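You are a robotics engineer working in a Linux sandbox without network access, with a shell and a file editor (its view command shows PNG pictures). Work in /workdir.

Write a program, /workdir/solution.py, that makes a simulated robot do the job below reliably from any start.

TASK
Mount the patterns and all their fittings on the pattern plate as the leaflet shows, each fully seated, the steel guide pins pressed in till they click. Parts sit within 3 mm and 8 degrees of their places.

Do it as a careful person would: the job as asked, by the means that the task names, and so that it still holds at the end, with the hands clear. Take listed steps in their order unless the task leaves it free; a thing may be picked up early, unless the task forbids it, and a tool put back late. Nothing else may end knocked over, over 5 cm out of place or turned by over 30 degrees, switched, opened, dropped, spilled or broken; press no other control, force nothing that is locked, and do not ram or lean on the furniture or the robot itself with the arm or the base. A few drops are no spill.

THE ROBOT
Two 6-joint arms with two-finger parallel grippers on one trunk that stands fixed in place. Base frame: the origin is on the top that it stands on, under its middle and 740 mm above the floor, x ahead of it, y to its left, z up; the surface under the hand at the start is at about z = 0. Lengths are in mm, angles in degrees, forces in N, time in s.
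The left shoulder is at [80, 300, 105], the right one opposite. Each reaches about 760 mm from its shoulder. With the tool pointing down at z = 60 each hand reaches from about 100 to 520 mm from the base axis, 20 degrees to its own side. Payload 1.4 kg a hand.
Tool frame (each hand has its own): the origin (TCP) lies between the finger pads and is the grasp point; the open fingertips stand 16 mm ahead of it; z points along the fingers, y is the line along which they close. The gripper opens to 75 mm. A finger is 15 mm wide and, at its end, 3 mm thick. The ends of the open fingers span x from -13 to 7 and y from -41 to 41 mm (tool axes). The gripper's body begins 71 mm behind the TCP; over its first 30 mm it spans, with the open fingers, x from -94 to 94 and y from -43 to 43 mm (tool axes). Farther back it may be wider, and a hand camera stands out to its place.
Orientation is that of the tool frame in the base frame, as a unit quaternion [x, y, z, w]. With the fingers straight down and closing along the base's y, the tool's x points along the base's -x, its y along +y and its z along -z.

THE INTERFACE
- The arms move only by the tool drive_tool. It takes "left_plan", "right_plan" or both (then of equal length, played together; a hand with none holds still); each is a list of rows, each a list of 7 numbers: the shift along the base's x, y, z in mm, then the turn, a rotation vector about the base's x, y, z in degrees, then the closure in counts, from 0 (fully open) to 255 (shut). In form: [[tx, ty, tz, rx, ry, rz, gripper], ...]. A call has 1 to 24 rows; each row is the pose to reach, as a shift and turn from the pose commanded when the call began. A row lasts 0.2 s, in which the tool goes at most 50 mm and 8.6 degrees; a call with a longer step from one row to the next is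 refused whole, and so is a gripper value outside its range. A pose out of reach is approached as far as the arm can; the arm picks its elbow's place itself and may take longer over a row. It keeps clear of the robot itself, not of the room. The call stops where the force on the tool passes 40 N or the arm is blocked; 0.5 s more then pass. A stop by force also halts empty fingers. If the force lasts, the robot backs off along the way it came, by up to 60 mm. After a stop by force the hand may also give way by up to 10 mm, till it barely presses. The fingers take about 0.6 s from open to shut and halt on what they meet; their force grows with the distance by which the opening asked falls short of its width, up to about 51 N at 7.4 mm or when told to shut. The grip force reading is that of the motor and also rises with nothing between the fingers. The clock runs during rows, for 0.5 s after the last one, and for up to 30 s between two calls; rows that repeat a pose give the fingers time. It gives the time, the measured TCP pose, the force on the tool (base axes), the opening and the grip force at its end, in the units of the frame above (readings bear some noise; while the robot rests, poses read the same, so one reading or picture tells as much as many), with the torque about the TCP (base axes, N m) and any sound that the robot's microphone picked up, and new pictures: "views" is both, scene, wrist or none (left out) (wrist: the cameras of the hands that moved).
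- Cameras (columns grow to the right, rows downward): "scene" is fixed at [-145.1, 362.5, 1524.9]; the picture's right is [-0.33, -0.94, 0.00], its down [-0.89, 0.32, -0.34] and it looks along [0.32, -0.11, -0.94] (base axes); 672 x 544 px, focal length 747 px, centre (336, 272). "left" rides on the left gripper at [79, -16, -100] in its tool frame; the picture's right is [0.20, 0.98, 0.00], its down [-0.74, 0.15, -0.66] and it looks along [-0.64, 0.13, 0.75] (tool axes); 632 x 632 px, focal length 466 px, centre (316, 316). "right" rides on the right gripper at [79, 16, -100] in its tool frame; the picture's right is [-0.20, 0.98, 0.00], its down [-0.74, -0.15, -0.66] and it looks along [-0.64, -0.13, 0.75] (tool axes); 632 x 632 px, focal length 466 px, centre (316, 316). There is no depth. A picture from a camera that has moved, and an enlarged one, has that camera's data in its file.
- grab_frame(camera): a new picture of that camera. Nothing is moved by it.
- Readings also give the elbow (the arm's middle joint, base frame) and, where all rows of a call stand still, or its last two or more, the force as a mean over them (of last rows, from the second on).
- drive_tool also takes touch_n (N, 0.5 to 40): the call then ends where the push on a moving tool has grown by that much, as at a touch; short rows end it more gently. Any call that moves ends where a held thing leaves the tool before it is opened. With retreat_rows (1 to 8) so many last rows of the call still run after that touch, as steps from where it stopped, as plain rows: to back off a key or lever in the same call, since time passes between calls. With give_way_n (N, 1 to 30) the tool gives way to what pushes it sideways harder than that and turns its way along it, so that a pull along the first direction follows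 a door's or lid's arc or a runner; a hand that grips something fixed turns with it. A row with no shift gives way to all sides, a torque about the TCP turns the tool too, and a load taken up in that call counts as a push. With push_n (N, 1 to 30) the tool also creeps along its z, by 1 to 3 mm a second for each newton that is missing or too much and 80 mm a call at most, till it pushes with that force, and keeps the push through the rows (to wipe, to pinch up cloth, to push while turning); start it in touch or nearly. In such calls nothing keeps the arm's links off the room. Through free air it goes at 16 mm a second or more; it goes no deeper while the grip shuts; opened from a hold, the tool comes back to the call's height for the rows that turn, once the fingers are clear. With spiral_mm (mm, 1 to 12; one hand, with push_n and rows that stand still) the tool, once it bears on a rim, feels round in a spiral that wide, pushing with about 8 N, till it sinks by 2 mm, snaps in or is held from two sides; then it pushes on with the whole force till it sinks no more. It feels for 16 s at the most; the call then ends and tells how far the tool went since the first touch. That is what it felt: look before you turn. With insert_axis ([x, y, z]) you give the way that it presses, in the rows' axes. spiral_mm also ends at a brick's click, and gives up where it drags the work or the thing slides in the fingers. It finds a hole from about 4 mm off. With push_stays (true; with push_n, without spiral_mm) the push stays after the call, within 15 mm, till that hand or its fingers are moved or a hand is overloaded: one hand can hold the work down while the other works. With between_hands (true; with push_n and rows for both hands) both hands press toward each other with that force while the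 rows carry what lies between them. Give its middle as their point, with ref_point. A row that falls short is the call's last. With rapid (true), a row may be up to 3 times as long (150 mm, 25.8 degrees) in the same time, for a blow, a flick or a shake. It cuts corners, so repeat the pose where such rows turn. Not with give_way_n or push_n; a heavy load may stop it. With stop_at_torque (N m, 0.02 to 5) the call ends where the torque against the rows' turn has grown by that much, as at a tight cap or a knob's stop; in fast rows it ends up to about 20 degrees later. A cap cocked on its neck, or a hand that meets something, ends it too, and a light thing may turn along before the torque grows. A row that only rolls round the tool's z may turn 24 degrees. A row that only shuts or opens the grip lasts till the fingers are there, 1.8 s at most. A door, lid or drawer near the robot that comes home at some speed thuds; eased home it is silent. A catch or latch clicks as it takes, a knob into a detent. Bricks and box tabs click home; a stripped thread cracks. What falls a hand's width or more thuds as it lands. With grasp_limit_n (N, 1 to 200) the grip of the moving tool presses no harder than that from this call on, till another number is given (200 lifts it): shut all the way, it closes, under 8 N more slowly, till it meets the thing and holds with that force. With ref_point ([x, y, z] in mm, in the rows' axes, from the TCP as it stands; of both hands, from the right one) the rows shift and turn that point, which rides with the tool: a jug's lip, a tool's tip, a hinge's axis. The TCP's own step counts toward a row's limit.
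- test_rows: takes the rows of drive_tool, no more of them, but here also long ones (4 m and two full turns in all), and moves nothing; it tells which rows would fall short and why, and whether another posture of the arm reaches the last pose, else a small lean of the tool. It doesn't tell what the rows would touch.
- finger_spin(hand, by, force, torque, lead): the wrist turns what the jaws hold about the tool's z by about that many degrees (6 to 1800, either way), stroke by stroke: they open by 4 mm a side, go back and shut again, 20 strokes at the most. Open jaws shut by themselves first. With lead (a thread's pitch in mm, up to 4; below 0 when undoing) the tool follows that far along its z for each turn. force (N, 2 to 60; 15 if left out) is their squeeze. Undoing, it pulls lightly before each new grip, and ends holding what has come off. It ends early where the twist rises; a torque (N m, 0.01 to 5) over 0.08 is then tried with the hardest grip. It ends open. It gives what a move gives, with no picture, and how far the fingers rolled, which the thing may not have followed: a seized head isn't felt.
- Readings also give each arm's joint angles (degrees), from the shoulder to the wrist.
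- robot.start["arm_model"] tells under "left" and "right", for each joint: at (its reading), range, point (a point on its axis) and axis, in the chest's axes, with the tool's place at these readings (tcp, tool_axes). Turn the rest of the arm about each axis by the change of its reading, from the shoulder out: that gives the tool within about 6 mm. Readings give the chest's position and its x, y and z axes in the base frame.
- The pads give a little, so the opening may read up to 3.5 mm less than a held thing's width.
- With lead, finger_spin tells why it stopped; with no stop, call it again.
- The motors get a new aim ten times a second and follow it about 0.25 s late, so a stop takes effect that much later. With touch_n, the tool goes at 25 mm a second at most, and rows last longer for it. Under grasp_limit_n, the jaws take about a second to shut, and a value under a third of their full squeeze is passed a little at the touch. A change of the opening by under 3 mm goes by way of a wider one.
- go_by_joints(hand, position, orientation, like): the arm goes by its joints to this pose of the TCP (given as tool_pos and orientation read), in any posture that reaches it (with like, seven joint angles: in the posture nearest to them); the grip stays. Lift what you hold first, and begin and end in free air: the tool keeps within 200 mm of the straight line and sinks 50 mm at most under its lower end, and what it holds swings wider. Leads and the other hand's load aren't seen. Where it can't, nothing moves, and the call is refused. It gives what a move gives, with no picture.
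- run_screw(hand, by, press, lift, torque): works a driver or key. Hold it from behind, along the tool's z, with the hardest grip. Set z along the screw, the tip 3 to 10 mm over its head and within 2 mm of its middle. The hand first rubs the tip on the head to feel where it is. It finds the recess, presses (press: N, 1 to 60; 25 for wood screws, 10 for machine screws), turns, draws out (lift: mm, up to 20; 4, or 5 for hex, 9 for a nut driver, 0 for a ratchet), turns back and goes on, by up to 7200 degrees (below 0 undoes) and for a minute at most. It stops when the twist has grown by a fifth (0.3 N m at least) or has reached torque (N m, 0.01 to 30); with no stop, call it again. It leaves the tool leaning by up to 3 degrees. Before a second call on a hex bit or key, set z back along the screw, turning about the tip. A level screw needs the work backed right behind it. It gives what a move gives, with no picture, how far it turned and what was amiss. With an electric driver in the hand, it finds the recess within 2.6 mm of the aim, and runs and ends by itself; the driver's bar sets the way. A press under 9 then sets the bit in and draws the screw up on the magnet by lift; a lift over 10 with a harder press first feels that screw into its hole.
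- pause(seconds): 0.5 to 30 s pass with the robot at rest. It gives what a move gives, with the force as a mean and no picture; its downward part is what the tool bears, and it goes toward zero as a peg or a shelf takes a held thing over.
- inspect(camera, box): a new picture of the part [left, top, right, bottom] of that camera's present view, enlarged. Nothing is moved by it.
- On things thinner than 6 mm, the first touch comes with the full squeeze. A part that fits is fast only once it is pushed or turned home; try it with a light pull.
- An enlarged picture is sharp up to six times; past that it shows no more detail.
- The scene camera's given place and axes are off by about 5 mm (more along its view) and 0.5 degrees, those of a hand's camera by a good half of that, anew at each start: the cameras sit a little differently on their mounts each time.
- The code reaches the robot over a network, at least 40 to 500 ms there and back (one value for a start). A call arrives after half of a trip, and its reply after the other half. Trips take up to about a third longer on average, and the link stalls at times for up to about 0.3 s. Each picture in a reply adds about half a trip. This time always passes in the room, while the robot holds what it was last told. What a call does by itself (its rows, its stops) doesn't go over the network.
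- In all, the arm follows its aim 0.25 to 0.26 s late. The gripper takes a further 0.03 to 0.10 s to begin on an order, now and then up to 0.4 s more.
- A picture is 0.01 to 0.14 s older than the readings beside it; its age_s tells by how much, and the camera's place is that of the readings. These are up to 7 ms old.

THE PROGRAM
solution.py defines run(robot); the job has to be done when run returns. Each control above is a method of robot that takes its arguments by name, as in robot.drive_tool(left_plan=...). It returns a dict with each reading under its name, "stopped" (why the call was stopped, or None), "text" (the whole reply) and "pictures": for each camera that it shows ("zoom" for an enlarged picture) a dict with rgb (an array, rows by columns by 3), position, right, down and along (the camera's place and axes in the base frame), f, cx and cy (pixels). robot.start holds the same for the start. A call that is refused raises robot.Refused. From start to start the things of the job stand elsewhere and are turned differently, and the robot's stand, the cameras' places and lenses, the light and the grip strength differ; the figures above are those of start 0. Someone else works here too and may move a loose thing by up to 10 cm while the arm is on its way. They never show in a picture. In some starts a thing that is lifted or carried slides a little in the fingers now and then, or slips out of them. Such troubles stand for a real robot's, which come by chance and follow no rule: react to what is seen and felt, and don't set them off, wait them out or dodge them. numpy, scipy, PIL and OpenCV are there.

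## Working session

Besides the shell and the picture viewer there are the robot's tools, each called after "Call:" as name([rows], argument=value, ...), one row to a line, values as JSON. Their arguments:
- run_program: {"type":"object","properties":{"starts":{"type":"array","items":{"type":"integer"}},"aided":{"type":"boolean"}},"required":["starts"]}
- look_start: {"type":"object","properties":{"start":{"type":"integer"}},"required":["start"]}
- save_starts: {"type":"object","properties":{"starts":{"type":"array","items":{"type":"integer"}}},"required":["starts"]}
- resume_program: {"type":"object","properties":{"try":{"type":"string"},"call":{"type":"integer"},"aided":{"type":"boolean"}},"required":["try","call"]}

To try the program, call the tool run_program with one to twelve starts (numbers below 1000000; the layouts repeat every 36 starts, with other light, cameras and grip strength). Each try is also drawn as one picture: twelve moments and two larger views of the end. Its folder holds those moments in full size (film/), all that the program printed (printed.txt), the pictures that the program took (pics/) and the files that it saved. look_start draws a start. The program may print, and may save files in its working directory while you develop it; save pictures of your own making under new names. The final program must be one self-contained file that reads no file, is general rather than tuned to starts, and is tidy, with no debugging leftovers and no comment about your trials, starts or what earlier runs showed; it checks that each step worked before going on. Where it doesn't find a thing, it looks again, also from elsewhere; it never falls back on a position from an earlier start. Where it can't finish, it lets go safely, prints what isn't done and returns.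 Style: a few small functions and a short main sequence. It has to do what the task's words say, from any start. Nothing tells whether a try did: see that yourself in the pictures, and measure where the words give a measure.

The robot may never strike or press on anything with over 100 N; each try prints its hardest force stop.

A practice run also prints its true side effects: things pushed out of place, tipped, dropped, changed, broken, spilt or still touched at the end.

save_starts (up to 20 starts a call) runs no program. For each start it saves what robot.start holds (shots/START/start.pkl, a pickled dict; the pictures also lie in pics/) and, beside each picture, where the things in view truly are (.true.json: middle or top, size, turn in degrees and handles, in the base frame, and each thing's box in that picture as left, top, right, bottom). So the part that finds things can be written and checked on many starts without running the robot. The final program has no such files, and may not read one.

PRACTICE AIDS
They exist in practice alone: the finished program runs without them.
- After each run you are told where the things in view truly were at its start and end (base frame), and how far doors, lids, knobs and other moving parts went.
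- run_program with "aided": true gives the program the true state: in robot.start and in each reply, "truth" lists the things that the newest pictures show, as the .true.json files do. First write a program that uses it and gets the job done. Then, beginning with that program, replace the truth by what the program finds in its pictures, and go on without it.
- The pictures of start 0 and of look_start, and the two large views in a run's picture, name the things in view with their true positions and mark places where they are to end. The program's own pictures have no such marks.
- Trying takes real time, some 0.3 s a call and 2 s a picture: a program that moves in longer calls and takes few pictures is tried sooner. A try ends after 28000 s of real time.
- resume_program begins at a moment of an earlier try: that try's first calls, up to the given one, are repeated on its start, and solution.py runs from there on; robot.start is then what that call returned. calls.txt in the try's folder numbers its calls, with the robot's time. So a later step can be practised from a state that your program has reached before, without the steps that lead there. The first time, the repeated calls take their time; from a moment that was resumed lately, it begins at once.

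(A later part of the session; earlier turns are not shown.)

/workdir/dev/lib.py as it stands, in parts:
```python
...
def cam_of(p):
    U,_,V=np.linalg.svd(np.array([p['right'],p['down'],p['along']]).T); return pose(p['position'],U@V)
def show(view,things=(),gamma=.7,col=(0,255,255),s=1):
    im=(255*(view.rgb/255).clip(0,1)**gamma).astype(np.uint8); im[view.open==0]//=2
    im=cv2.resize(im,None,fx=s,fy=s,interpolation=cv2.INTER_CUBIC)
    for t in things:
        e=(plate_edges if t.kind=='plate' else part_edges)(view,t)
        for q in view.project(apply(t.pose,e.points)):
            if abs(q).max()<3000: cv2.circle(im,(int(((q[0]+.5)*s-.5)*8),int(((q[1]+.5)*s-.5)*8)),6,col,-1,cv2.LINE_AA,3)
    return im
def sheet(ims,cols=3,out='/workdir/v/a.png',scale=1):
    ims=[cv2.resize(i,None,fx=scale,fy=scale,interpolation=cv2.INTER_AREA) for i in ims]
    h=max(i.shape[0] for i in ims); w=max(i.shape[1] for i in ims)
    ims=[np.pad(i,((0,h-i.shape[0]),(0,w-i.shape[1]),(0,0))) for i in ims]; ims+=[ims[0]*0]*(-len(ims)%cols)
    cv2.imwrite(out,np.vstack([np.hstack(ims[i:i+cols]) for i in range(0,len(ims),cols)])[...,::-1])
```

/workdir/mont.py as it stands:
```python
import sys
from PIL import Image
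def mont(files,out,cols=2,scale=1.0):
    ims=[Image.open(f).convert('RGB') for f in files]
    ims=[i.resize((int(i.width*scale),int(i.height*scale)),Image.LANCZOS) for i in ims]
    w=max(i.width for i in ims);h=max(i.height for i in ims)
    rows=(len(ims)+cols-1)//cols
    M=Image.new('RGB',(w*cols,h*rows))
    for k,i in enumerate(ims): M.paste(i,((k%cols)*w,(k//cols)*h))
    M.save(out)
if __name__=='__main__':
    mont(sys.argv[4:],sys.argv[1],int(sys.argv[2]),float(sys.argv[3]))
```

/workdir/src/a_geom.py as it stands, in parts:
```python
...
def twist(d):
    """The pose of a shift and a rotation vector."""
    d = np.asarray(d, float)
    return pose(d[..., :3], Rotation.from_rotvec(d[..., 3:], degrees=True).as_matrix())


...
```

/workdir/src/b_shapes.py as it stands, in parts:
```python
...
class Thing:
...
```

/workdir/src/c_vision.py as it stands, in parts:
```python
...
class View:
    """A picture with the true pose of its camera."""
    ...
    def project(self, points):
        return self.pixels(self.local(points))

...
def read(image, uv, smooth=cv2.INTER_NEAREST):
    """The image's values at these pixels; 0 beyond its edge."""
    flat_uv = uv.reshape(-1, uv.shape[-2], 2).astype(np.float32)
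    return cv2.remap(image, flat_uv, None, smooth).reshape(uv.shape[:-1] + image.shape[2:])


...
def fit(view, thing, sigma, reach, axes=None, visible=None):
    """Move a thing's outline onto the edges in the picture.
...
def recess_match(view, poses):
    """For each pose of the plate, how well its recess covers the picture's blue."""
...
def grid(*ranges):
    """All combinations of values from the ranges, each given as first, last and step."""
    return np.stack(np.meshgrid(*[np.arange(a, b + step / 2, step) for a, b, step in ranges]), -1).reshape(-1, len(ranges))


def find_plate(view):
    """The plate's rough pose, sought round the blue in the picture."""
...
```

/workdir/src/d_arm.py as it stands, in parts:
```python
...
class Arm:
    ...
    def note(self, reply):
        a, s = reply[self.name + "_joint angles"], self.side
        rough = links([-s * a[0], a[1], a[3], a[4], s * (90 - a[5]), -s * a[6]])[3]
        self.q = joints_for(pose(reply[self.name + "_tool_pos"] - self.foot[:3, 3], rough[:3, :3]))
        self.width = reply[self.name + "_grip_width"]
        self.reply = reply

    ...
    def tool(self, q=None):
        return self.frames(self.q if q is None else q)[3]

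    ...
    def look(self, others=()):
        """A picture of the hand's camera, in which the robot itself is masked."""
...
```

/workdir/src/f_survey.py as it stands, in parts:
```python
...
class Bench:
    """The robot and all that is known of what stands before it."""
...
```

View /workdir/v/a.png

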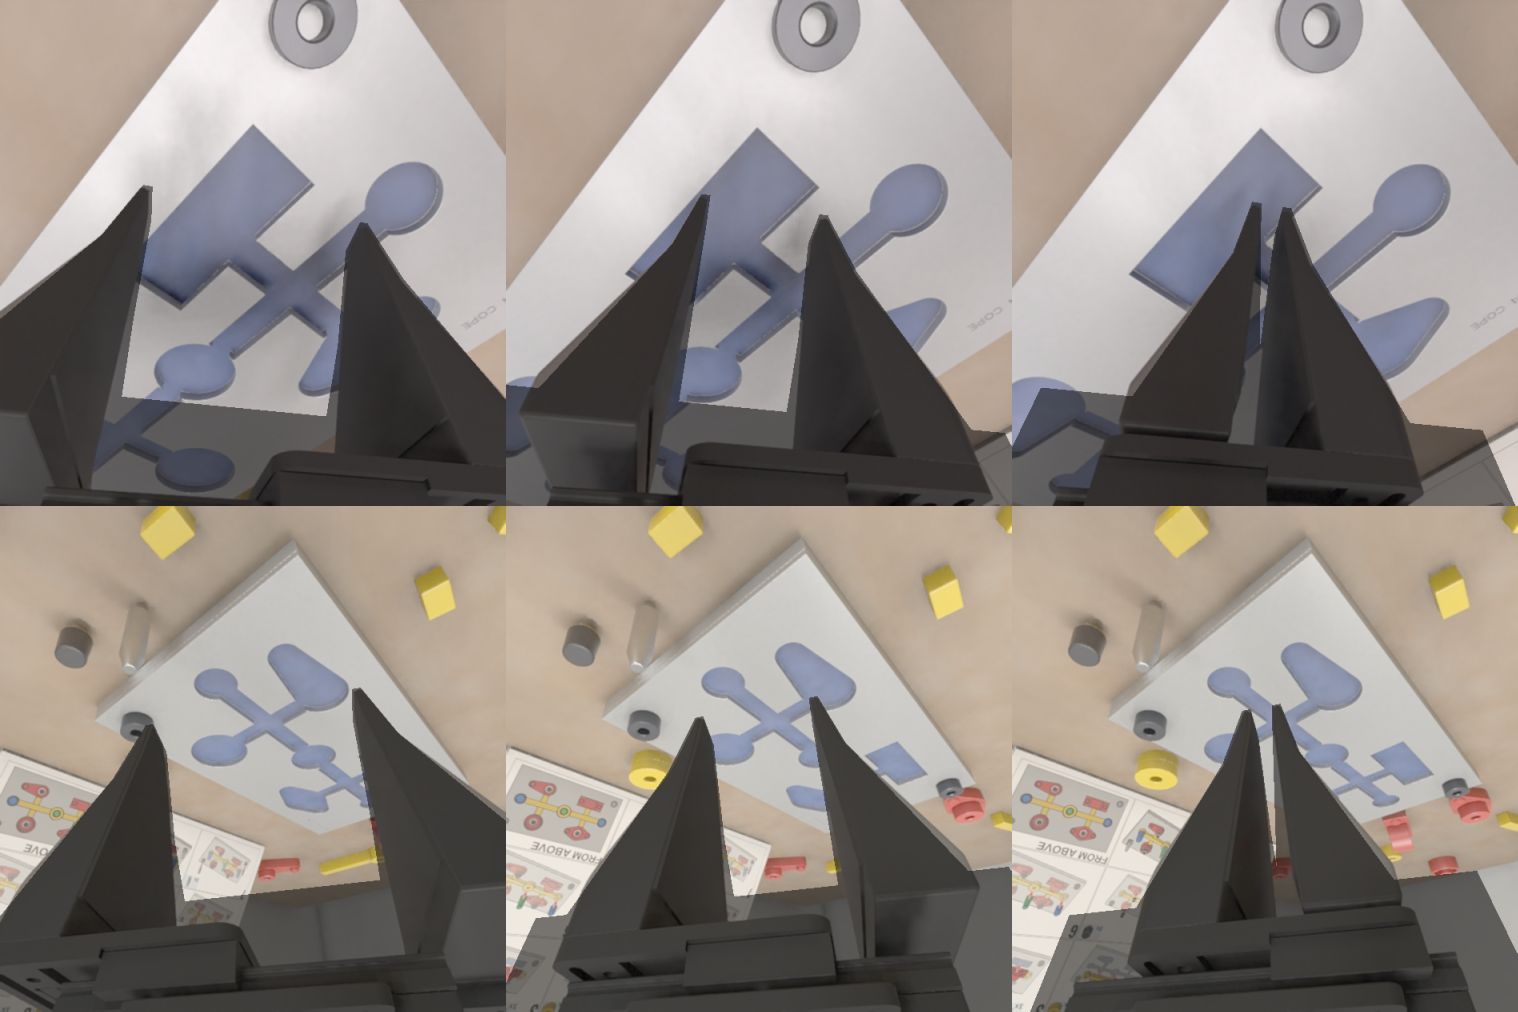

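Call:
run_program(starts=[0,3,4,6,7,10,21,22])

```text
start 0: the program crashed; ended at 133 s after 63 calls; force stops 0; side effects: none; picture: runs/012_start0/film.png
truly, at the start (base frame, mm): flange pattern middle [271.0, 380.0, 17.0], turned 100.0 degrees; wheel pattern middle [398.0, 654.0, 16.0], turned 43.0 degrees; bearing pattern middle [381.0, 383.0, 25.0], turned 74.0 degrees; lever pattern middle [616.0, 411.0, 16.0], turned 152.0 degrees; sprue base middle [509.0, 19.0, 13.0], turned 135.0 degrees; runner bar middle [224.0, 547.0, 12.0], turned 110.0 degrees; runner bar middle [496.0, 494.0, 12.0], turned -180.0 degrees; gate block middle [289.0, -127.0, 9.0], turned -97.0 degrees; gate block middle [131.0, 3.0, 9.0], turned -137.0 degrees; gate block middle [601.0, -269.0, 9.0], turned -162.0 degrees; gate block middle [187.0, 21.0, 9.0], turned 173.0 degrees; core print middle [366.0, -368.0, 16.0], turned -62.0 degrees; core print middle [129.0, -93.0, 16.0], turned -13.0 degrees; core print middle [398.0, -123.0, 16.0], turned -45.0 degrees; riser pin middle [568.0, -170.0, 31.0], turned -110.0 degrees; riser pin middle [543.0, -409.0, 31.0], turned -20.0 degrees
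truly, at the end (base frame, mm): flange pattern middle [271.0, 380.0, 17.0], turned 100.0 degrees; wheel pattern middle [398.0, 654.0, 16.0], turned 43.0 degrees; bearing pattern middle [381.0, 383.0, 25.0], turned 74.0 degrees; lever pattern middle [616.0, 411.0, 16.0], turned 152.0 degrees; sprue base middle [509.0, 19.0, 13.0], turned 135.0 degrees; runner bar middle [224.0, 547.0, 12.0], turned 110.0 degrees; runner bar middle [496.0, 494.0, 12.0], turned -180.0 degrees; gate block middle [289.0, -127.0, 9.0], turned -97.0 degrees; gate block middle [131.0, 3.0, 9.0], turned -137.0 degrees; gate block middle [601.0, -269.0, 9.0], turned -162.0 degrees; gate block middle [187.0, 21.0, 9.0], turned 173.0 degrees; core print middle [366.0, -368.0, 16.0], turned -62.0 degrees; core print middle [129.0, -93.0, 16.0], turned -13.0 degrees; core print middle [398.0, -123.0, 16.0], turned -45.0 degrees; riser pin middle [568.0, -170.0, 31.0], turned -110.0 degrees; riser pin middle [543.0, -409.0, 31.0], turned -20.0 degrees
plate [358. 130.] 0.52665615
left 7 [ 0.08  0.    2.09  0.42 -0.95  0.02  0.    0.04  1.04 -3.86  2.37 -0.63  0.14 -2.64  5.74  0.15  0.02 -0.  ] 26 2.921049348
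14 56 4.08492221
Traceback (most recent call last):
  File "solution.py", line 822, in run
    n=calibrate(b,arm); print(arm.name,n,arm.errors,robot.n,time.process_time())
  File "solution.py", line 771, in calibrate
    bench.travel(arm, q, room)
    ~~~~~~~~~~~~^^^^^^^^^^^^^^
  File "solution.py", line 714, in travel
    raise Failure("no free way for the arm")
<run_path>.Failure: no free way for the arm

start 3: the program crashed; ended at 122 s after 61 calls; force stops 0; side effects: none; picture: runs/012_start3/film.png
truly, at the start (base frame, mm): flange pattern middle [110.0, 463.0, 17.0], turned 107.0 degrees; wheel pattern middle [114.0, 750.0, 16.0], turned -147.0 degrees; bearing pattern middle [323.0, 541.0, 25.0], turned -98.0 degrees; sprue base middle [642.0, -4.0, 13.0], turned -129.0 degrees; runner bar middle [190.0, 589.0, 12.0], turned -18.0 degrees; runner bar middle [467.0, 609.0, 12.0], turned 161.0 degrees; gate block middle [102.0, -85.0, 9.0], turned 156.0 degrees; gate block middle [146.0, 58.0, 9.0], turned 32.0 degrees; gate block middle [363.0, -203.0, 9.0], turned 2.0 degrees; gate block middle [364.0, -5.0, 9.0], turned 70.0 degrees; core print middle [445.0, 3.0, 16.0], turned 131.0 degrees; core print middle [253.0, 24.0, 16.0], turned 100.0 degrees; core print middle [459.0, 322.0, 16.0], turned -12.0 degrees; riser pin middle [479.0, 154.0, 31.0], turned 65.0 degrees; sprue pin middle [511.0, -21.0, 41.0], turned -20.0 degrees; guide pin middle [119.0, -5.0, 32.0], turned -67.0 degrees
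truly, at the end (base frame, mm): wheel pattern middle [114.0, 750.0, 16.0], turned -147.0 degrees; bearing pattern middle [323.0, 541.0, 25.0], turned -98.0 degrees; lever pattern middle [415.0, 764.0, 16.0], turned 80.0 degrees; runner bar middle [190.0, 589.0, 12.0], turned -18.0 degrees; runner bar middle [467.0, 609.0, 12.0], turned 161.0 degrees; gate block middle [102.0, -85.0, 9.0], turned 156.0 degrees; gate block middle [146.0, 58.0, 9.0], turned 32.0 degrees; gate block middle [363.0, -203.0, 9.0], turned 2.0 degrees; gate block middle [364.0, -5.0, 9.0], turned 70.0 degrees; core print middle [445.0, 3.0, 16.0], turned 131.0 degrees; core print middle [253.0, 24.0, 16.0], turned 100.0 degrees; core print middle [459.0, 322.0, 16.0], turned -12.0 degrees; riser pin middle [297.0, -220.0, 14.0], turned 177.0 degrees; riser pin middle [479.0, 154.0, 31.0], turned 65.0 degrees; guide pin middle [119.0, -5.0, 32.0], turned -67.0 degrees; guide pin middle [13.0, 84.0, 32.0], turned -38.0 degrees
plate [292. 270.] 0.4378225
left 7 [-0.01  0.01 -1.66  0.06 -1.6   0.01  0.    1.29  0.99  3.72  1.46  0.83 -3.19  1.93 -7.62 -0.17 -0.33 -0.04] 27 2.995464546
14 56 4.090543285
Traceback (most recent call last):
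  File "solution.py", line 822, in run
    n=calibrate(b,arm); print(arm.name,n,arm.errors,robot.n,time.process_time())
  File "solution.py", line 771, in calibrate
    bench.travel(arm, q, room)
    ~~~~~~~~~~~~^^^^^^^^^^^^^^
  File "solution.py", line 714, in travel
    raise Failure("no free way for the arm")
<run_path>.Failure: no free way for the arm

start 4: the program crashed; ended at 161 s after 78 calls; force stops 0; side effects: none; picture: runs/012_start4/film.png
truly, at the start (base frame, mm): flange pattern middle [169.0, 414.0, 17.0], turned 46.0 degrees; wheel pattern middle [487.0, 558.0, 16.0], turned -44.0 degrees; bearing pattern middle [516.0, 356.0, 25.0], turned -131.0 degrees; lever pattern middle [585.0, 534.0, 16.0], turned -91.0 degrees; sprue base middle [87.0, -85.0, 13.0], turned 1.0 degrees; runner bar middle [341.0, 510.0, 12.0], turned -131.0 degrees; runner bar middle [537.0, 715.0, 12.0], turned -131.0 degrees; gate block middle [493.0, -57.0, 9.0], turned -5.0 degrees; gate block middle [526.0, 183.0, 9.0], turned -85.0 degrees; gate block middle [585.0, -101.0, 9.0], turned -150.0 degrees; gate block middle [148.0, -186.0, 9.0], turned 162.0 degrees; core print middle [378.0, -270.0, 16.0], turned 142.0 degrees; core print middle [201.0, -219.0, 11.0], turned -90.0 degrees; core print middle [278.0, -17.0, 16.0], turned 77.0 degrees; riser pin middle [185.0, -22.0, 31.0], turned -39.0 degrees; riser pin middle [172.0, -110.0, 31.0], turned -145.0 degrees
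truly, at the end (base frame, mm): wheel pattern middle [487.0, 558.0, 16.0], turned -44.0 degrees; bearing pattern middle [516.0, 356.0, 25.0], turned -131.0 degrees; lever pattern middle [585.0, 534.0, 16.0], turned -91.0 degrees; sprue base middle [87.0, -85.0, 13.0], turned 1.0 degrees; runner bar middle [341.0, 510.0, 12.0], turned -131.0 degrees; runner bar middle [537.0, 715.0, 12.0], turned -131.0 degrees; gate block middle [493.0, -57.0, 9.0], turned -5.0 degrees; gate block middle [526.0, 183.0, 9.0], turned -85.0 degrees; gate block middle [585.0, -101.0, 9.0], turned -150.0 degrees; gate block middle [148.0, -186.0, 9.0], turned 162.0 degrees; core print middle [378.0, -270.0, 16.0], turned 142.0 degrees; core print middle [201.0, -219.0, 11.0], turned -90.0 degrees; core print middle [278.0, -17.0, 16.0], turned 77.0 degrees; riser pin middle [172.0, -110.0, 31.0], turned -145.0 degrees; sprue pin middle [366.0, -54.0, 41.0], turned -151.0 degrees; guide pin middle [332.0, -266.0, 32.0], turned -92.0 degrees
plate [360. 202.] 0.40163672
left 8 [-0.01 -0.01 -6.16 -0.13 -0.39 -0.   -0.    0.06 -0.49  2.38  0.19 -1.67  0.4   3.5   1.65 -0.15  0.01 -0.07] 28 3.102017164
14 57 3.865167865
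Traceback (most recent call last):
  File "solution.py", line 822, in run
    n=calibrate(b,arm); print(arm.name,n,arm.errors,robot.n,time.process_time())
  File "solution.py", line 771, in calibrate
    bench.travel(arm, q, room)
    ~~~~~~~~~~~~^^^^^^^^^^^^^^
  File "solution.py", line 714, in travel
    raise Failure("no free way for the arm")
<run_path>.Failure: no free way for the arm

start 6: the program crashed; ended at 120 s after 52 calls; force stops 0; side effects: none; picture: runs/012_start6/film.png
truly, at the start (base frame, mm): flange pattern middle [168.0, -40.0, 17.0], turned 104.0 degrees; wheel pattern middle [371.0, 162.0, 16.0], turned -19.0 degrees; bearing pattern middle [329.0, 306.0, 25.0], turned 179.0 degrees; lever pattern middle [696.0, 259.0, 16.0], turned -65.0 degrees; sprue base middle [613.0, -355.0, 13.0], turned -138.0 degrees; runner bar middle [211.0, 198.0, 12.0], turned -13.0 degrees; runner bar middle [445.0, 407.0, 12.0], turned -11.0 degrees; gate block middle [353.0, -307.0, 9.0], turned 112.0 degrees; gate block middle [329.0, -363.0, 9.0], turned 78.0 degrees; gate block middle [281.0, -333.0, 9.0], turned -103.0 degrees; core print middle [521.0, -278.0, 16.0], turned -46.0 degrees; core print middle [107.0, -493.0, 16.0], turned 17.0 degrees; core print middle [326.0, -587.0, 16.0], turned 81.0 degrees; riser pin middle [272.0, -606.0, 31.0], turned 144.0 degrees; riser pin middle [599.0, -442.0, 31.0], turned 42.0 degrees; sprue pin middle [551.0, -509.0, 12.0], turned 92.0 degrees
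truly, at the end (base frame, mm): wheel pattern middle [371.0, 162.0, 16.0], turned -19.0 degrees; bearing pattern middle [329.0, 306.0, 25.0], turned 179.0 degrees; lever pattern middle [696.0, 259.0, 16.0], turned -65.0 degrees; sprue base middle [613.0, -355.0, 13.0], turned -138.0 degrees; runner bar middle [211.0, 198.0, 12.0], turned -13.0 degrees; runner bar middle [445.0, 407.0, 12.0], turned -11.0 degrees; gate block middle [353.0, -307.0, 9.0], turned 112.0 degrees; gate block middle [329.0, -363.0, 9.0], turned 78.0 degrees; gate block middle [518.0, -196.0, 9.0], turned 134.0 degrees; gate block middle [281.0, -333.0, 9.0], turned -103.0 degrees; core print middle [521.0, -278.0, 16.0], turned -46.0 degrees; core print middle [107.0, -493.0, 16.0], turned 17.0 degrees; core print middle [326.0, -587.0, 16.0], turned 81.0 degrees; riser pin middle [272.0, -606.0, 31.0], turned 144.0 degrees; riser pin middle [599.0, -442.0, 31.0], turned 42.0 degrees; sprue pin middle [551.0, -509.0, 12.0], turned 92.0 degrees
plate [348. -92.] 0.45727724
left 5 [-0.12 -0.09 -0.89 -0.37 -0.73 -0.09 -0.    1.16 -0.15 -0.13  1.73  3.63 -2.1  -0.85 -1.21 -0.46  0.01  0.25] 27 2.811856197
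   [stopped] 52 stopped in row 5 (left hand): the arm was blocked (forearm on something outside); the commanded pose is now the measured one
Traceback (most recent call last):
  File "solution.py", line 824, in run
    print(sum(1 for v in sweep(b,arm,P,2)),robot.n,time.process_time())
          ~~~^^^^^^^^^^^^^^^^^^^^^^^^^^^^^
  File "solution.py", line 824, in <genexpr>
    print(sum(1 for v in sweep(b,arm,P,2)),robot.n,time.process_time())
                         ~~~~~^^^^^^^^^^^
  File "solution.py", line 794, in sweep
    bench.travel(arm, q, room)
    ~~~~~~~~~~~~^^^^^^^^^^^^^^
  File "solution.py", line 714, in travel
    raise Failure("no free way for the arm")
<run_path>.Failure: no free way for the arm

start 7: the program ran to its end; ended at 221 s after 110 calls; force stops 0; side effects: none; picture: runs/012_start7/film.png
truly, at the start (base frame, mm): flange pattern middle [151.0, 487.0, 17.0], turned -134.0 degrees; bearing pattern middle [463.0, 582.0, 25.0], turned -108.0 degrees; lever pattern middle [609.0, 603.0, 16.0], turned 71.0 degrees; sprue base middle [503.0, 41.0, 13.0], turned 77.0 degrees; runner bar middle [125.0, 688.0, 12.0], turned 170.0 degrees; runner bar middle [504.0, 718.0, 12.0], turned -15.0 degrees; gate block middle [155.0, 239.0, 9.0], turned -137.0 degrees; gate block middle [191.0, 125.0, 9.0], turned 15.0 degrees; gate block middle [512.0, 356.0, 9.0], turned -6.0 degrees; gate block middle [180.0, 61.0, 9.0], turned 109.0 degrees; core print middle [193.0, 1.0, 16.0], turned -11.0 degrees; core print middle [586.0, -25.0, 16.0], turned 31.0 degrees; core print middle [217.0, -156.0, 16.0], turned -87.0 degrees; riser pin middle [261.0, 68.0, 31.0], turned -70.0 degrees; riser pin middle [387.0, 54.0, 31.0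], turned -6.0 degrees; sprue pin middle [625.0, 47.0, 41.0], turned 32.0 degrees
truly, at the end (base frame, mm): flange pattern middle [151.0, 487.0, 17.0], turned -134.0 degrees; wheel pattern middle [312.0, 693.0, 16.0], turned -4.0 degrees; bearing pattern middle [463.0, 582.0, 25.0], turned -108.0 degrees; lever pattern middle [609.0, 603.0, 16.0], turned 71.0 degrees; sprue base middle [503.0, 41.0, 13.0], turned 77.0 degrees; runner bar middle [125.0, 688.0, 12.0], turned 170.0 degrees; runner bar middle [504.0, 718.0, 12.0], turned -15.0 degrees; gate block middle [155.0, 239.0, 9.0], turned -137.0 degrees; gate block middle [191.0, 125.0, 9.0], turned 15.0 degrees; gate block middle [512.0, 356.0, 9.0], turned -6.0 degrees; core print middle [586.0, -25.0, 16.0], turned 31.0 degrees; riser pin middle [261.0, 68.0, 31.0], turned -70.0 degrees; riser pin middle [387.0, 54.0, 31.0], turned -6.0 degrees; sprue pin middle [625.0, 47.0, 41.0], turned 32.0 degrees; guide pin middle [197.0, 262.0, 32.0], turned -60.0 degrees
plate [348. 328.] 0.5110775
left 6 [ 0.06  0.01  1.68  0.3  -0.68  0.01  0.   -0.01  0.92 -5.45  2.08 -1.58 -0.76  1.82 -0.82  0.14  0.04  0.05] 26 2.876647006
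14 55 3.571979101
right 4 [ 1.01 -0.36  0.07 -0.23 -0.11 -0.94 -0.    0.57 -0.85 -0.14  0.99 -2.39  0.94  2.82  4.38 -0.21  0.   -0.1 ] 78 5.053502143
14 109 5.721766213
[366.4  314.13] -90.64271570965929
[0.95 0.68 2.67 2.11 1.16 0.84]
[-1.02  0.35  1.66  0.3  -0.68  0.25  0.   -0.01  0.92 -5.45  2.08 -1.58 -0.76  1.82 -0.83  0.14  0.04  0.05]
[ 1.02 -0.35  0.07 -0.23 -0.11 -0.94 -0.    0.57 -0.85 -0.14  0.99 -2.39  0.94  2.82  4.38 -0.21  0.   -0.1 ]
[[7.01 5.67 2.85 0.12 0.18 0.86 0.01 0.2  0.62 0.6  0.09 0.41 0.96 0.85 1.04 0.12 0.25 0.29]
 [7.21 5.68 3.15 0.26 0.3  0.85 0.01 0.3  0.63 0.58 0.15 0.46 0.98 1.11 2.2  0.1  0.26 0.3 ]]

start 10: the program ran to its end; ended at 230 s after 114 calls; force stops 0; side effects: none; picture: runs/012_start10/film.png
truly, at the start (base frame, mm): flange pattern middle [118.0, 521.0, 17.0], turned -44.0 degrees; wheel pattern middle [457.0, 554.0, 16.0], turned 74.0 degrees; bearing pattern middle [403.0, 459.0, 25.0], turned -10.0 degrees; lever pattern middle [572.0, 547.0, 16.0], turned -64.0 degrees; sprue base middle [571.0, -47.0, 13.0], turned -144.0 degrees; runner bar middle [106.0, 625.0, 12.0], turned -2.0 degrees; runner bar middle [603.0, 680.0, 12.0], turned 32.0 degrees; gate block middle [240.0, -25.0, 9.0], turned 53.0 degrees; gate block middle [300.0, -7.0, 9.0], turned -100.0 degrees; gate block middle [197.0, 270.0, 9.0], turned -96.0 degrees; gate block middle [365.0, -69.0, 9.0], turned 169.0 degrees; core print middle [398.0, -291.0, 16.0], turned -173.0 degrees; core print middle [402.0, -197.0, 25.0], turned 21.0 degrees; core print middle [148.0, 264.0, 16.0], turned -148.0 degrees; riser pin middle [338.0, -133.0, 40.0], turned -62.0 degrees; riser pin middle [150.0, -136.0, 31.0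], turned -9.0 degrees
truly, at the end (base frame, mm): flange pattern middle [118.0, 521.0, 17.0], turned -44.0 degrees; wheel pattern middle [457.0, 554.0, 16.0], turned 74.0 degrees; bearing pattern middle [403.0, 459.0, 25.0], turned -10.0 degrees; lever pattern middle [572.0, 547.0, 16.0], turned -64.0 degrees; sprue base middle [571.0, -47.0, 13.0], turned -144.0 degrees; runner bar middle [106.0, 625.0, 12.0], turned -2.0 degrees; runner bar middle [603.0, 680.0, 12.0], turned 32.0 degrees; gate block middle [240.0, -25.0, 9.0], turned 53.0 degrees; gate block middle [300.0, -7.0, 9.0], turned -100.0 degrees; gate block middle [365.0, -69.0, 9.0], turned 169.0 degrees; core print middle [398.0, -291.0, 16.0], turned -173.0 degrees; core print middle [402.0, -197.0, 25.0], turned 21.0 degrees; riser pin middle [338.0, -133.0, 40.0], turned -62.0 degrees; riser pin middle [150.0, -136.0, 31.0], turned -9.0 degrees; sprue pin middle [599.0, -146.0, 41.0], turned -9.0 degrees; guide pin middle [450.0, -297.0, 32.0], turned 124.0 degrees
plate [354. 230.] 0.54919773
left 5 [ 0.03  0.01 -0.81 -0.05 -0.86  0.01  0.    0.33  0.52 -1.28 -0.92  0.58  0.97  3.82 -2.13 -0.41  0.31  0.2 ] 29 2.740703
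14 59 3.416941551
right 4 [ 0.94 -1.78 -0.35 -0.64 -1.03 -0.22 -0.    0.23 -0.06 -0.94 -1.17 -1.32 -1.25  0.57 -0.31  0.04  0.09  0.14] 83 4.852272325
14 113 5.518007224
[351.23 222.07] -90.21979985604791
[0.66 0.45 0.57 0.63 1.36 0.74]
[-0.91  1.8  -0.78 -0.06 -0.86 -0.37 -0.    0.33  0.53 -1.29 -0.91  0.58  0.96  3.82 -2.15 -0.4   0.31  0.2 ]
[ 0.91 -1.79 -0.35 -0.64 -1.03 -0.22 -0.    0.23 -0.06 -0.94 -1.17 -1.32 -1.25  0.57 -0.31  0.04  0.09  0.14]
[[7.05 5.7  2.42 0.13 0.26 0.86 0.01 0.32 0.64 0.55 0.12 0.43 1.05 0.81 0.85 0.12 0.27 0.31]
 [7.19 5.72 3.31 0.32 0.29 0.85 0.01 0.36 0.66 0.71 0.14 0.43 1.   0.95 3.32 0.1  0.26 0.3 ]]

start 21: the program crashed; ended at 87 s after 46 calls; force stops 0; side effects: none; picture: runs/012_start21/film.png
truly, at the start (base frame, mm): flange pattern middle [140.0, 103.0, 17.0], turned -57.0 degrees; wheel pattern middle [348.0, 217.0, 16.0], turned 101.0 degrees; bearing pattern middle [456.0, 196.0, 25.0], turned -131.0 degrees; lever pattern middle [632.0, 136.0, 16.0], turned -18.0 degrees; sprue base middle [400.0, -620.0, 13.0], turned 97.0 degrees; runner bar middle [337.0, 368.0, 12.0], turned -86.0 degrees; runner bar middle [602.0, 341.0, 12.0], turned -167.0 degrees; gate block middle [196.0, -474.0, 9.0], turned -138.0 degrees; gate block middle [162.0, -86.0, 9.0], turned -114.0 degrees; gate block middle [490.0, -176.0, 9.0], turned 167.0 degrees; gate block middle [483.0, -373.0, 9.0], turned -49.0 degrees; core print middle [293.0, -332.0, 16.0], turned 99.0 degrees; core print middle [217.0, -403.0, 16.0], turned -148.0 degrees; core print middle [91.0, -91.0, 16.0], turned -16.0 degrees; riser pin middle [223.0, -305.0, 31.0], turned 67.0 degrees; riser pin middle [501.0, -231.0, 31.0],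 turned 86.0 degrees
truly, at the end (base frame, mm): flange pattern middle [140.0, 103.0, 17.0], turned -57.0 degrees; wheel pattern middle [348.0, 217.0, 16.0], turned 101.0 degrees; bearing pattern middle [456.0, 196.0, 25.0], turned -131.0 degrees; lever pattern middle [632.0, 136.0, 16.0], turned -18.0 degrees; sprue base middle [400.0, -620.0, 13.0], turned 97.0 degrees; runner bar middle [337.0, 368.0, 12.0], turned -86.0 degrees; runner bar middle [602.0, 341.0, 12.0], turned -167.0 degrees; gate block middle [196.0, -474.0, 9.0], turned -138.0 degrees; gate block middle [490.0, -176.0, 9.0], turned 167.0 degrees; gate block middle [483.0, -373.0, 9.0], turned -49.0 degrees; core print middle [293.0, -332.0, 16.0], turned 99.0 degrees; core print middle [217.0, -403.0, 16.0], turned -148.0 degrees; riser pin middle [501.0, -231.0, 31.0], turned 86.0 degrees; sprue pin middle [559.0, -435.0, 12.0], turned 91.0 degrees; guide pin middle [294.0, -382.0, 32.0], turned -147.0 degrees; guide pin middle [111.0, -472.0, 32.0], turned -52.0 degrees
plate [346. -78.] 0.38434497
left 7 [ -0.2    0.11 -12.5    0.19  -1.33  -0.07  -0.     2.11  -3.1    6.71  -1.34  -2.91   0.71   0.19   3.16  -0.05  -0.23  -0.33] 27 3.459717823
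   [stopped] 46 stopped in row 6 (left hand): the arm was blocked; the commanded pose is now the measured one
Traceback (most recent call last):
  File "solution.py", line 824, in run
    print(sum(1 for v in sweep(b,arm,P,2)),robot.n,time.process_time())
          ~~~^^^^^^^^^^^^^^^^^^^^^^^^^^^^^
  File "solution.py", line 824, in <genexpr>
    print(sum(1 for v in sweep(b,arm,P,2)),robot.n,time.process_time())
                         ~~~~~^^^^^^^^^^^
  File "solution.py", line 794, in sweep
    bench.travel(arm, q, room)
    ~~~~~~~~~~~~^^^^^^^^^^^^^^
  File "solution.py", line 714, in travel
    raise Failure("no free way for the arm")
<run_path>.Failure: no free way for the arm

start 22: the program crashed; ended at 33 s after 15 calls; force stops 1, the hardest at 53 N; side effects: none; picture: runs/012_start22/film.png
truly, at the start (base frame, mm): flange pattern middle [157.0, -20.0, 17.0], turned 94.0 degrees; bearing pattern middle [132.0, 132.0, 25.0], turned 19.0 degrees; lever pattern middle [419.0, 95.0, 16.0], turned 68.0 degrees; sprue base middle [676.0, -531.0, 13.0], turned -130.0 degrees; runner bar middle [545.0, 173.0, 12.0], turned 172.0 degrees; runner bar middle [471.0, 327.0, 12.0], turned 10.0 degrees; gate block middle [188.0, -385.0, 9.0], turned -20.0 degrees; gate block middle [229.0, -465.0, 9.0], turned 23.0 degrees; gate block middle [178.0, -547.0, 9.0], turned 25.0 degrees; gate block middle [499.0, -141.0, 9.0], turned -17.0 degrees; core print middle [118.0, -227.0, 16.0], turned -68.0 degrees; core print middle [305.0, -449.0, 16.0], turned 4.0 degrees; core print middle [584.0, -621.0, 16.0], turned 92.0 degrees; riser pin middle [658.0, -395.0, 31.0], turned -15.0 degrees; riser pin middle [237.0, -648.0, 31.0], turned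 172.0 degrees; sprue pin middle [451.0, -436.0, 41.0], turned 121.0 degrees
truly, at the end (base frame, mm): flange pattern middle [157.0, -20.0, 17.0], turned 94.0 degrees; wheel pattern middle [317.0, 192.0, 16.0], turned -93.0 degrees; bearing pattern middle [132.0, 132.0, 25.0], turned 19.0 degrees; lever pattern middle [419.0, 95.0, 16.0], turned 68.0 degrees; sprue base middle [676.0, -531.0, 13.0], turned -130.0 degrees; runner bar middle [545.0, 173.0, 12.0], turned 172.0 degrees; runner bar middle [471.0, 327.0, 12.0], turned 10.0 degrees; gate block middle [188.0, -385.0, 9.0], turned -20.0 degrees; gate block middle [229.0, -465.0, 9.0], turned 23.0 degrees; gate block middle [499.0, -141.0, 9.0], turned -17.0 degrees; core print middle [118.0, -227.0, 16.0], turned -68.0 degrees; core print middle [305.0, -449.0, 16.0], turned 4.0 degrees; core print middle [584.0, -621.0, 16.0], turned 92.0 degrees; riser pin middle [658.0, -395.0, 31.0], turned -15.0 degrees; riser pin middle [237.0, -648.0, 31.0], turned 172.0 degrees; sprue pin middle [451.0, -436.0, 41.0], turned 121.0 degrees
plate [ 348. -184.] 0.40462685
   [stopped] 15 stopped in row 8 (left hand): the force on the tool passed its limit at 53 N (the readings are from after the stop); the commanded pose is now the measured one
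Traceback (most recent call last):
  File "solution.py", line 822, in run
    n=calibrate(b,arm); print(arm.name,n,arm.errors,robot.n,time.process_time())
  File "solution.py", line 771, in calibrate
    bench.travel(arm, q, room)
    ~~~~~~~~~~~~^^^^^^^^^^^^^^
  File "solution.py", line 714, in travel
    raise Failure("no free way for the arm")
<run_path>.Failure: no free way for the arm
```

```bash
cd /workdir; cat >> dev/lib.py <<'E'
def load(run):
    out=[]; f=open(glob.glob(f'/workdir/runs/{run}')[0]+'/log.pkl','rb')
    try:
        while True: out.append(pickle.load(f))
    except Exception: return out
def pic(p): return {**p,'rgb':cv2.imdecode(p['rgb'],cv2.IMREAD_COLOR)} if p['rgb'].ndim<3 else p
class Fake:
    Refused=Exception
    def __init__(s,L): s.start=dict(L[0][3]); s.start['pictures']={k:pic(p) for k,p in s.start['pictures'].items()}
E
ls runs/012_start6/film; python3 - <<'E'
exec(open('/workdir/dev/lib.py').read())
for r in ('012_start6','012_start21','012_start22'):
    L=load(r); b=Bench(Fake(L)); a=b.arms[0]
    for n,name,kw,rep in L[-3:]:
        if name=='drive_tool': a.note(rep); print(r,n,a.q,a.tool()[:3,3],rep['left_elbow'],rep['left_wrist_force'])
E
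python3 mont.py v/a.png 3 0.9 $(for s in 6 21 22; do ls runs/012_start$s/film/*.png | grep -v -i -e left -e right | tail -1; done)
```

```text
00_0s.png
01_13s.png
02_14s.png
03_27s.png
04_45s.png
05_51s.png
06_64s.png
07_72s.png
08_87s.png
09_104s.png
10_110s.png
11_120s.png
012_start6 50 [ 68.95  18.99  74.58  64.06  57.48 -75.69] [353.3 607.8 277.3] [96.7, 399.9, 353.8] [-0.9, -15.8, -4.5]
012_start6 52 [ 68.19  21.2   68.13  76.66  54.3  -82.81] [352.9 599.9 281.1] [103.4, 407.9, 351.5] [-1.3, -0.7, -0.9]
012_start21 44 [ 56.16  31.29  52.66  79.91  46.42 -97.32] [432.  584.5 266.8] [146.2, 430.5, 331.9] [1.7, 1.6, 1.4]
012_start21 46 [ 61.89  24.81  67.34  65.35  53.6  -83.01] [401.4 600.1 266.3] [120.8, 415.8, 345.8] [0.2, -0.7, -0.8]
012_start22 13 [ 44.16 -26.68  94.92  78.77   0.53  71.75] [194.3 486.5 278.1] [-13.1, 229.7, 340.4] [0.5, 0.8, 1.2]
012_start22 15 [ 61.09 -12.95  95.3   67.64 -11.65  83.68] [140.8 604.4 254.5] [42.1, 265.6, 362.1] [-0.2, -0.5, 0.8]
```

View /workdir/v/a.png

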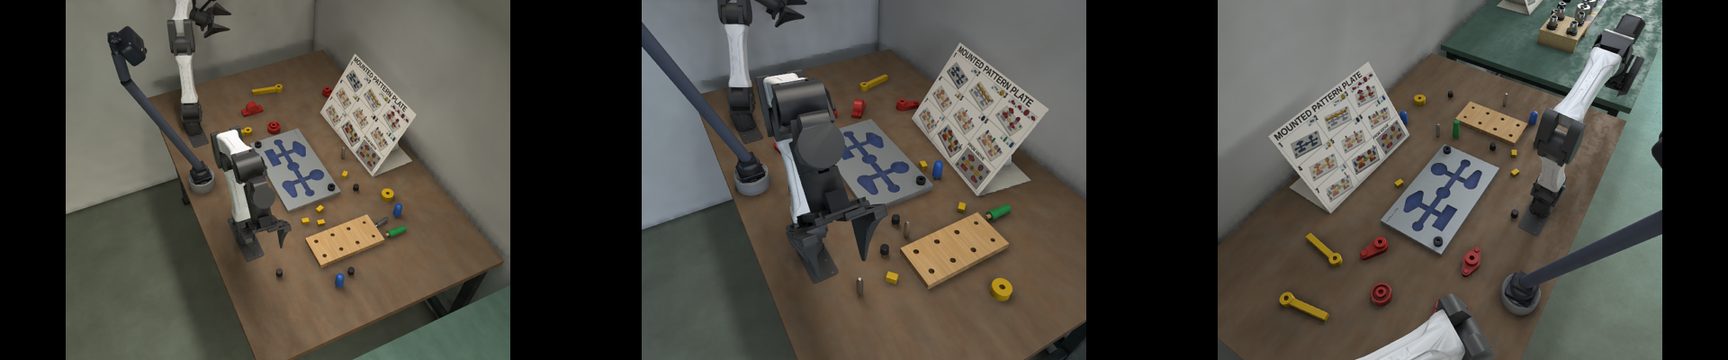

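```bash
cd /workdir; python3 - <<'E'
exec(open('/workdir/dev/lib.py').read())
ims=[]
for k in range(24):
    s=pickle.load(open(f'/workdir/shots/{k}/start.pkl','rb')); p=s['pictures']['scene']; v=View(p,cam_of(p))
    xs=np.arange(1100,-300,-5); ys=np.arange(1400,-1200,-5); G=np.stack(np.broadcast_arrays(xs[:,None],ys[None],0),-1)
    im=read(v.rgb,v.project(G)); im=(255*(im/255)**.7).astype(np.uint8)
    for y in range(-1000,1400,200): cv2.line(im,((1400-y)//5,0),((1400-y)//5,8 if y else 30),(0,255,255),1)
    for x in range(-200,1100,200): cv2.line(im,(0,(1100-x)//5),(8 if x else 30,(1100-x)//5),(0,255,255),1)
    cv2.putText(im,str(k),(20,270),0,.6,(255,255,0),2); ims.append(im)
sheet(ims,4,scale=.9)
E
```

```text
(no output)
```

View /workdir/v/a.png

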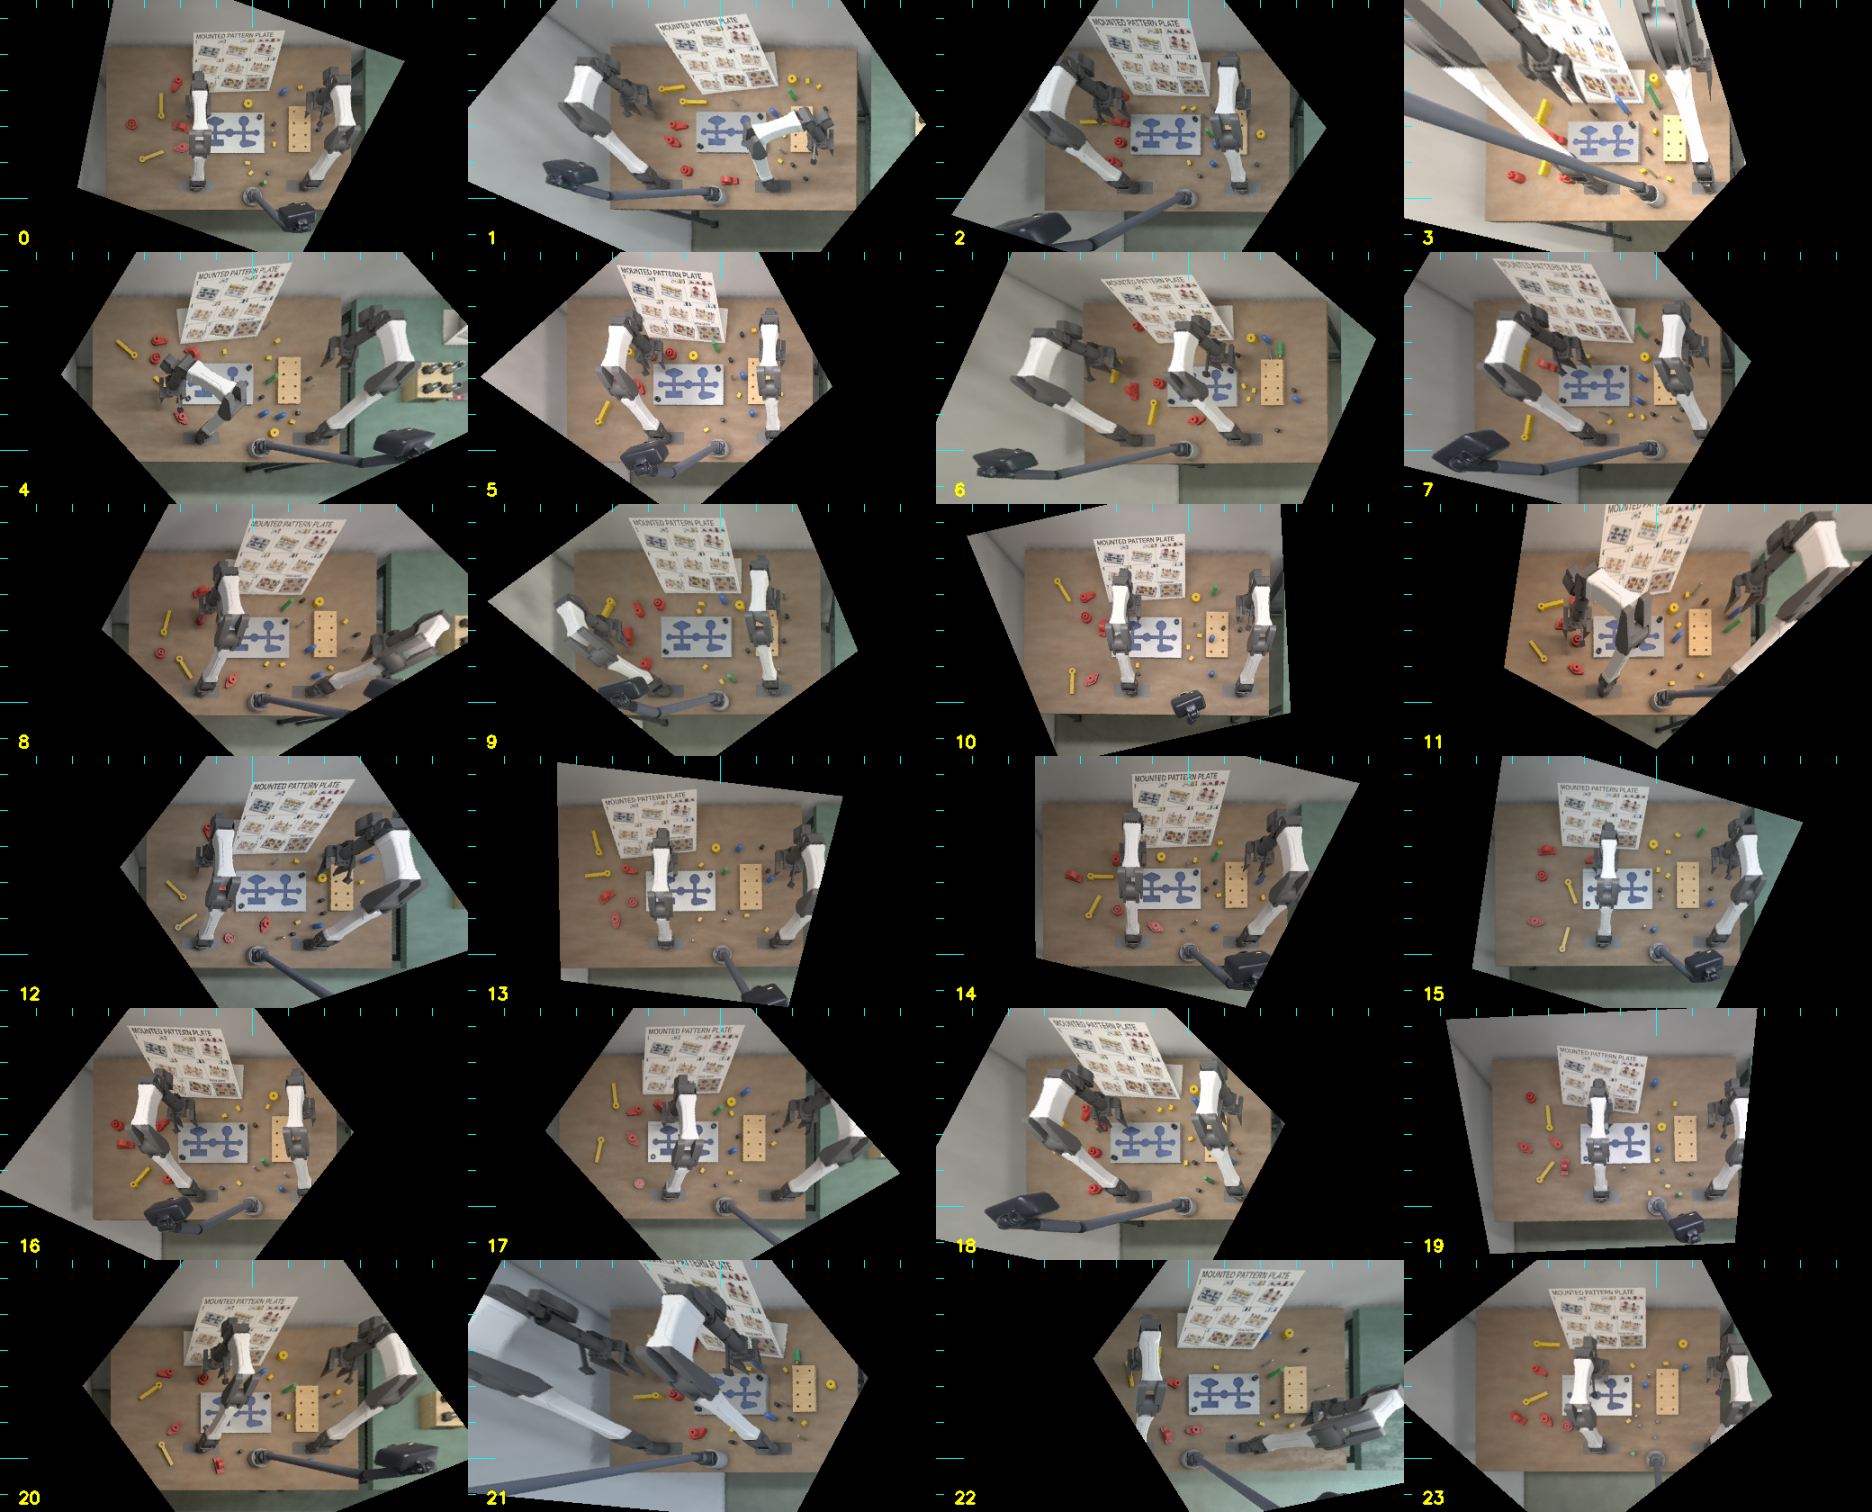

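```bash
cd /workdir; cat >> dev/lib.py <<'E'
def views_of(L,b,errors=True):
    """yield (n, view) for hand pictures, replaying the readings"""
    for n,name,kw,rep in L[1:]:
        if 'left_tool_pos' in rep:
            for a in b.arms: a.note(rep)
        if name=='grab_frame' and kw['camera']!='scene':
            a=b.arms[kw['camera']=='right']; p=pic(rep['pictures'][kw['camera']])
            class R: grab_frame=staticmethod(lambda camera:{'pictures':{camera:p}})
            a.robot=R; v=b.look(a); v.n=n; yield v
def scene_of(L,k=-1):
    p=pic([r['pictures']['scene'] for _,_,_,r in L if 'scene' in r['pictures']][k]); return View(p,cam_of(p))
E
cat > /tmp/t3.py <<'E'
exec(open('/workdir/dev/lib.py').read())
L=load(sys.argv[1]); b=Bench(Fake(L)); b.plate=find_plate(scene_of(L)); ims=[]; done=[]
k0=int(sys.argv[2])
for k,v in enumerate(views_of(L,b)):
    if not k0<=k<k0+10: continue
    swing=9; plate=b.plate
    turns = grid(*[(-swing, swing, swing / 8)] * 2, (-swing, swing, swing / 3))
    poses = v.camera @ twist(np.c_[0 * turns, turns]) @ inv(v.camera) @ plate.pose; sc=recess_match(v, poses)
    rough = Thing("plate", poses[sc.argmax()])
    f = fit(v, rough, (20, 20, 20, 4, 4, 4), 16, rough.pose); print(k,turns[sc.argmax()],round(sc.max(),2),round(f.share,2),f.count,np.sqrt(np.diag(f.spread)))
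    ims.append(show(v,[Thing('plate',f.pose)]))
sheet(ims,5,scale=.6)
E
python3 /tmp/t3.py 012_start21 0
```

```text
0 [-5.62  1.12  0.  ] 0.69 0.96 617 [0.1  0.09 0.19 0.13 0.07 0.04]
1 [-3.38  5.62  3.  ] 0.09 0.87 97 [0.34 0.27 1.61 0.49 0.49 0.17]
2 [-3.38  5.62  3.  ] 0.43 0.98 393 [0.37 0.22 0.54 0.19 0.13 0.05]
3 [-2.25  2.25  0.  ] 0.39 0.99 444 [0.8  0.27 0.67 0.21 0.12 0.08]
4 [-2.25  3.38  9.  ] 0.07 0.95 134 [3.34 0.54 1.88 0.63 0.44 0.29]
5 [ 2.25 -4.5   3.  ] 0.15 0.79 138 [0.42 0.57 1.25 0.45 0.52 0.19]
6 [ 0.   -3.38  3.  ] 0.27 0.96 237 [0.69 0.56 0.78 0.27 0.22 0.16]
7 [ 2.25 -5.62  0.  ] 0.46 0.91 491 [0.29 0.32 0.43 0.13 0.12 0.07]
8 [ 5.62 -3.38 -3.  ] 0.17 0.9 163 [0.17 0.43 0.64 0.13 0.22 0.1 ]
9 [ 5.62 -3.38  3.  ] 0.42 0.99 428 [0.1  0.09 0.2  0.14 0.13 0.03]
```

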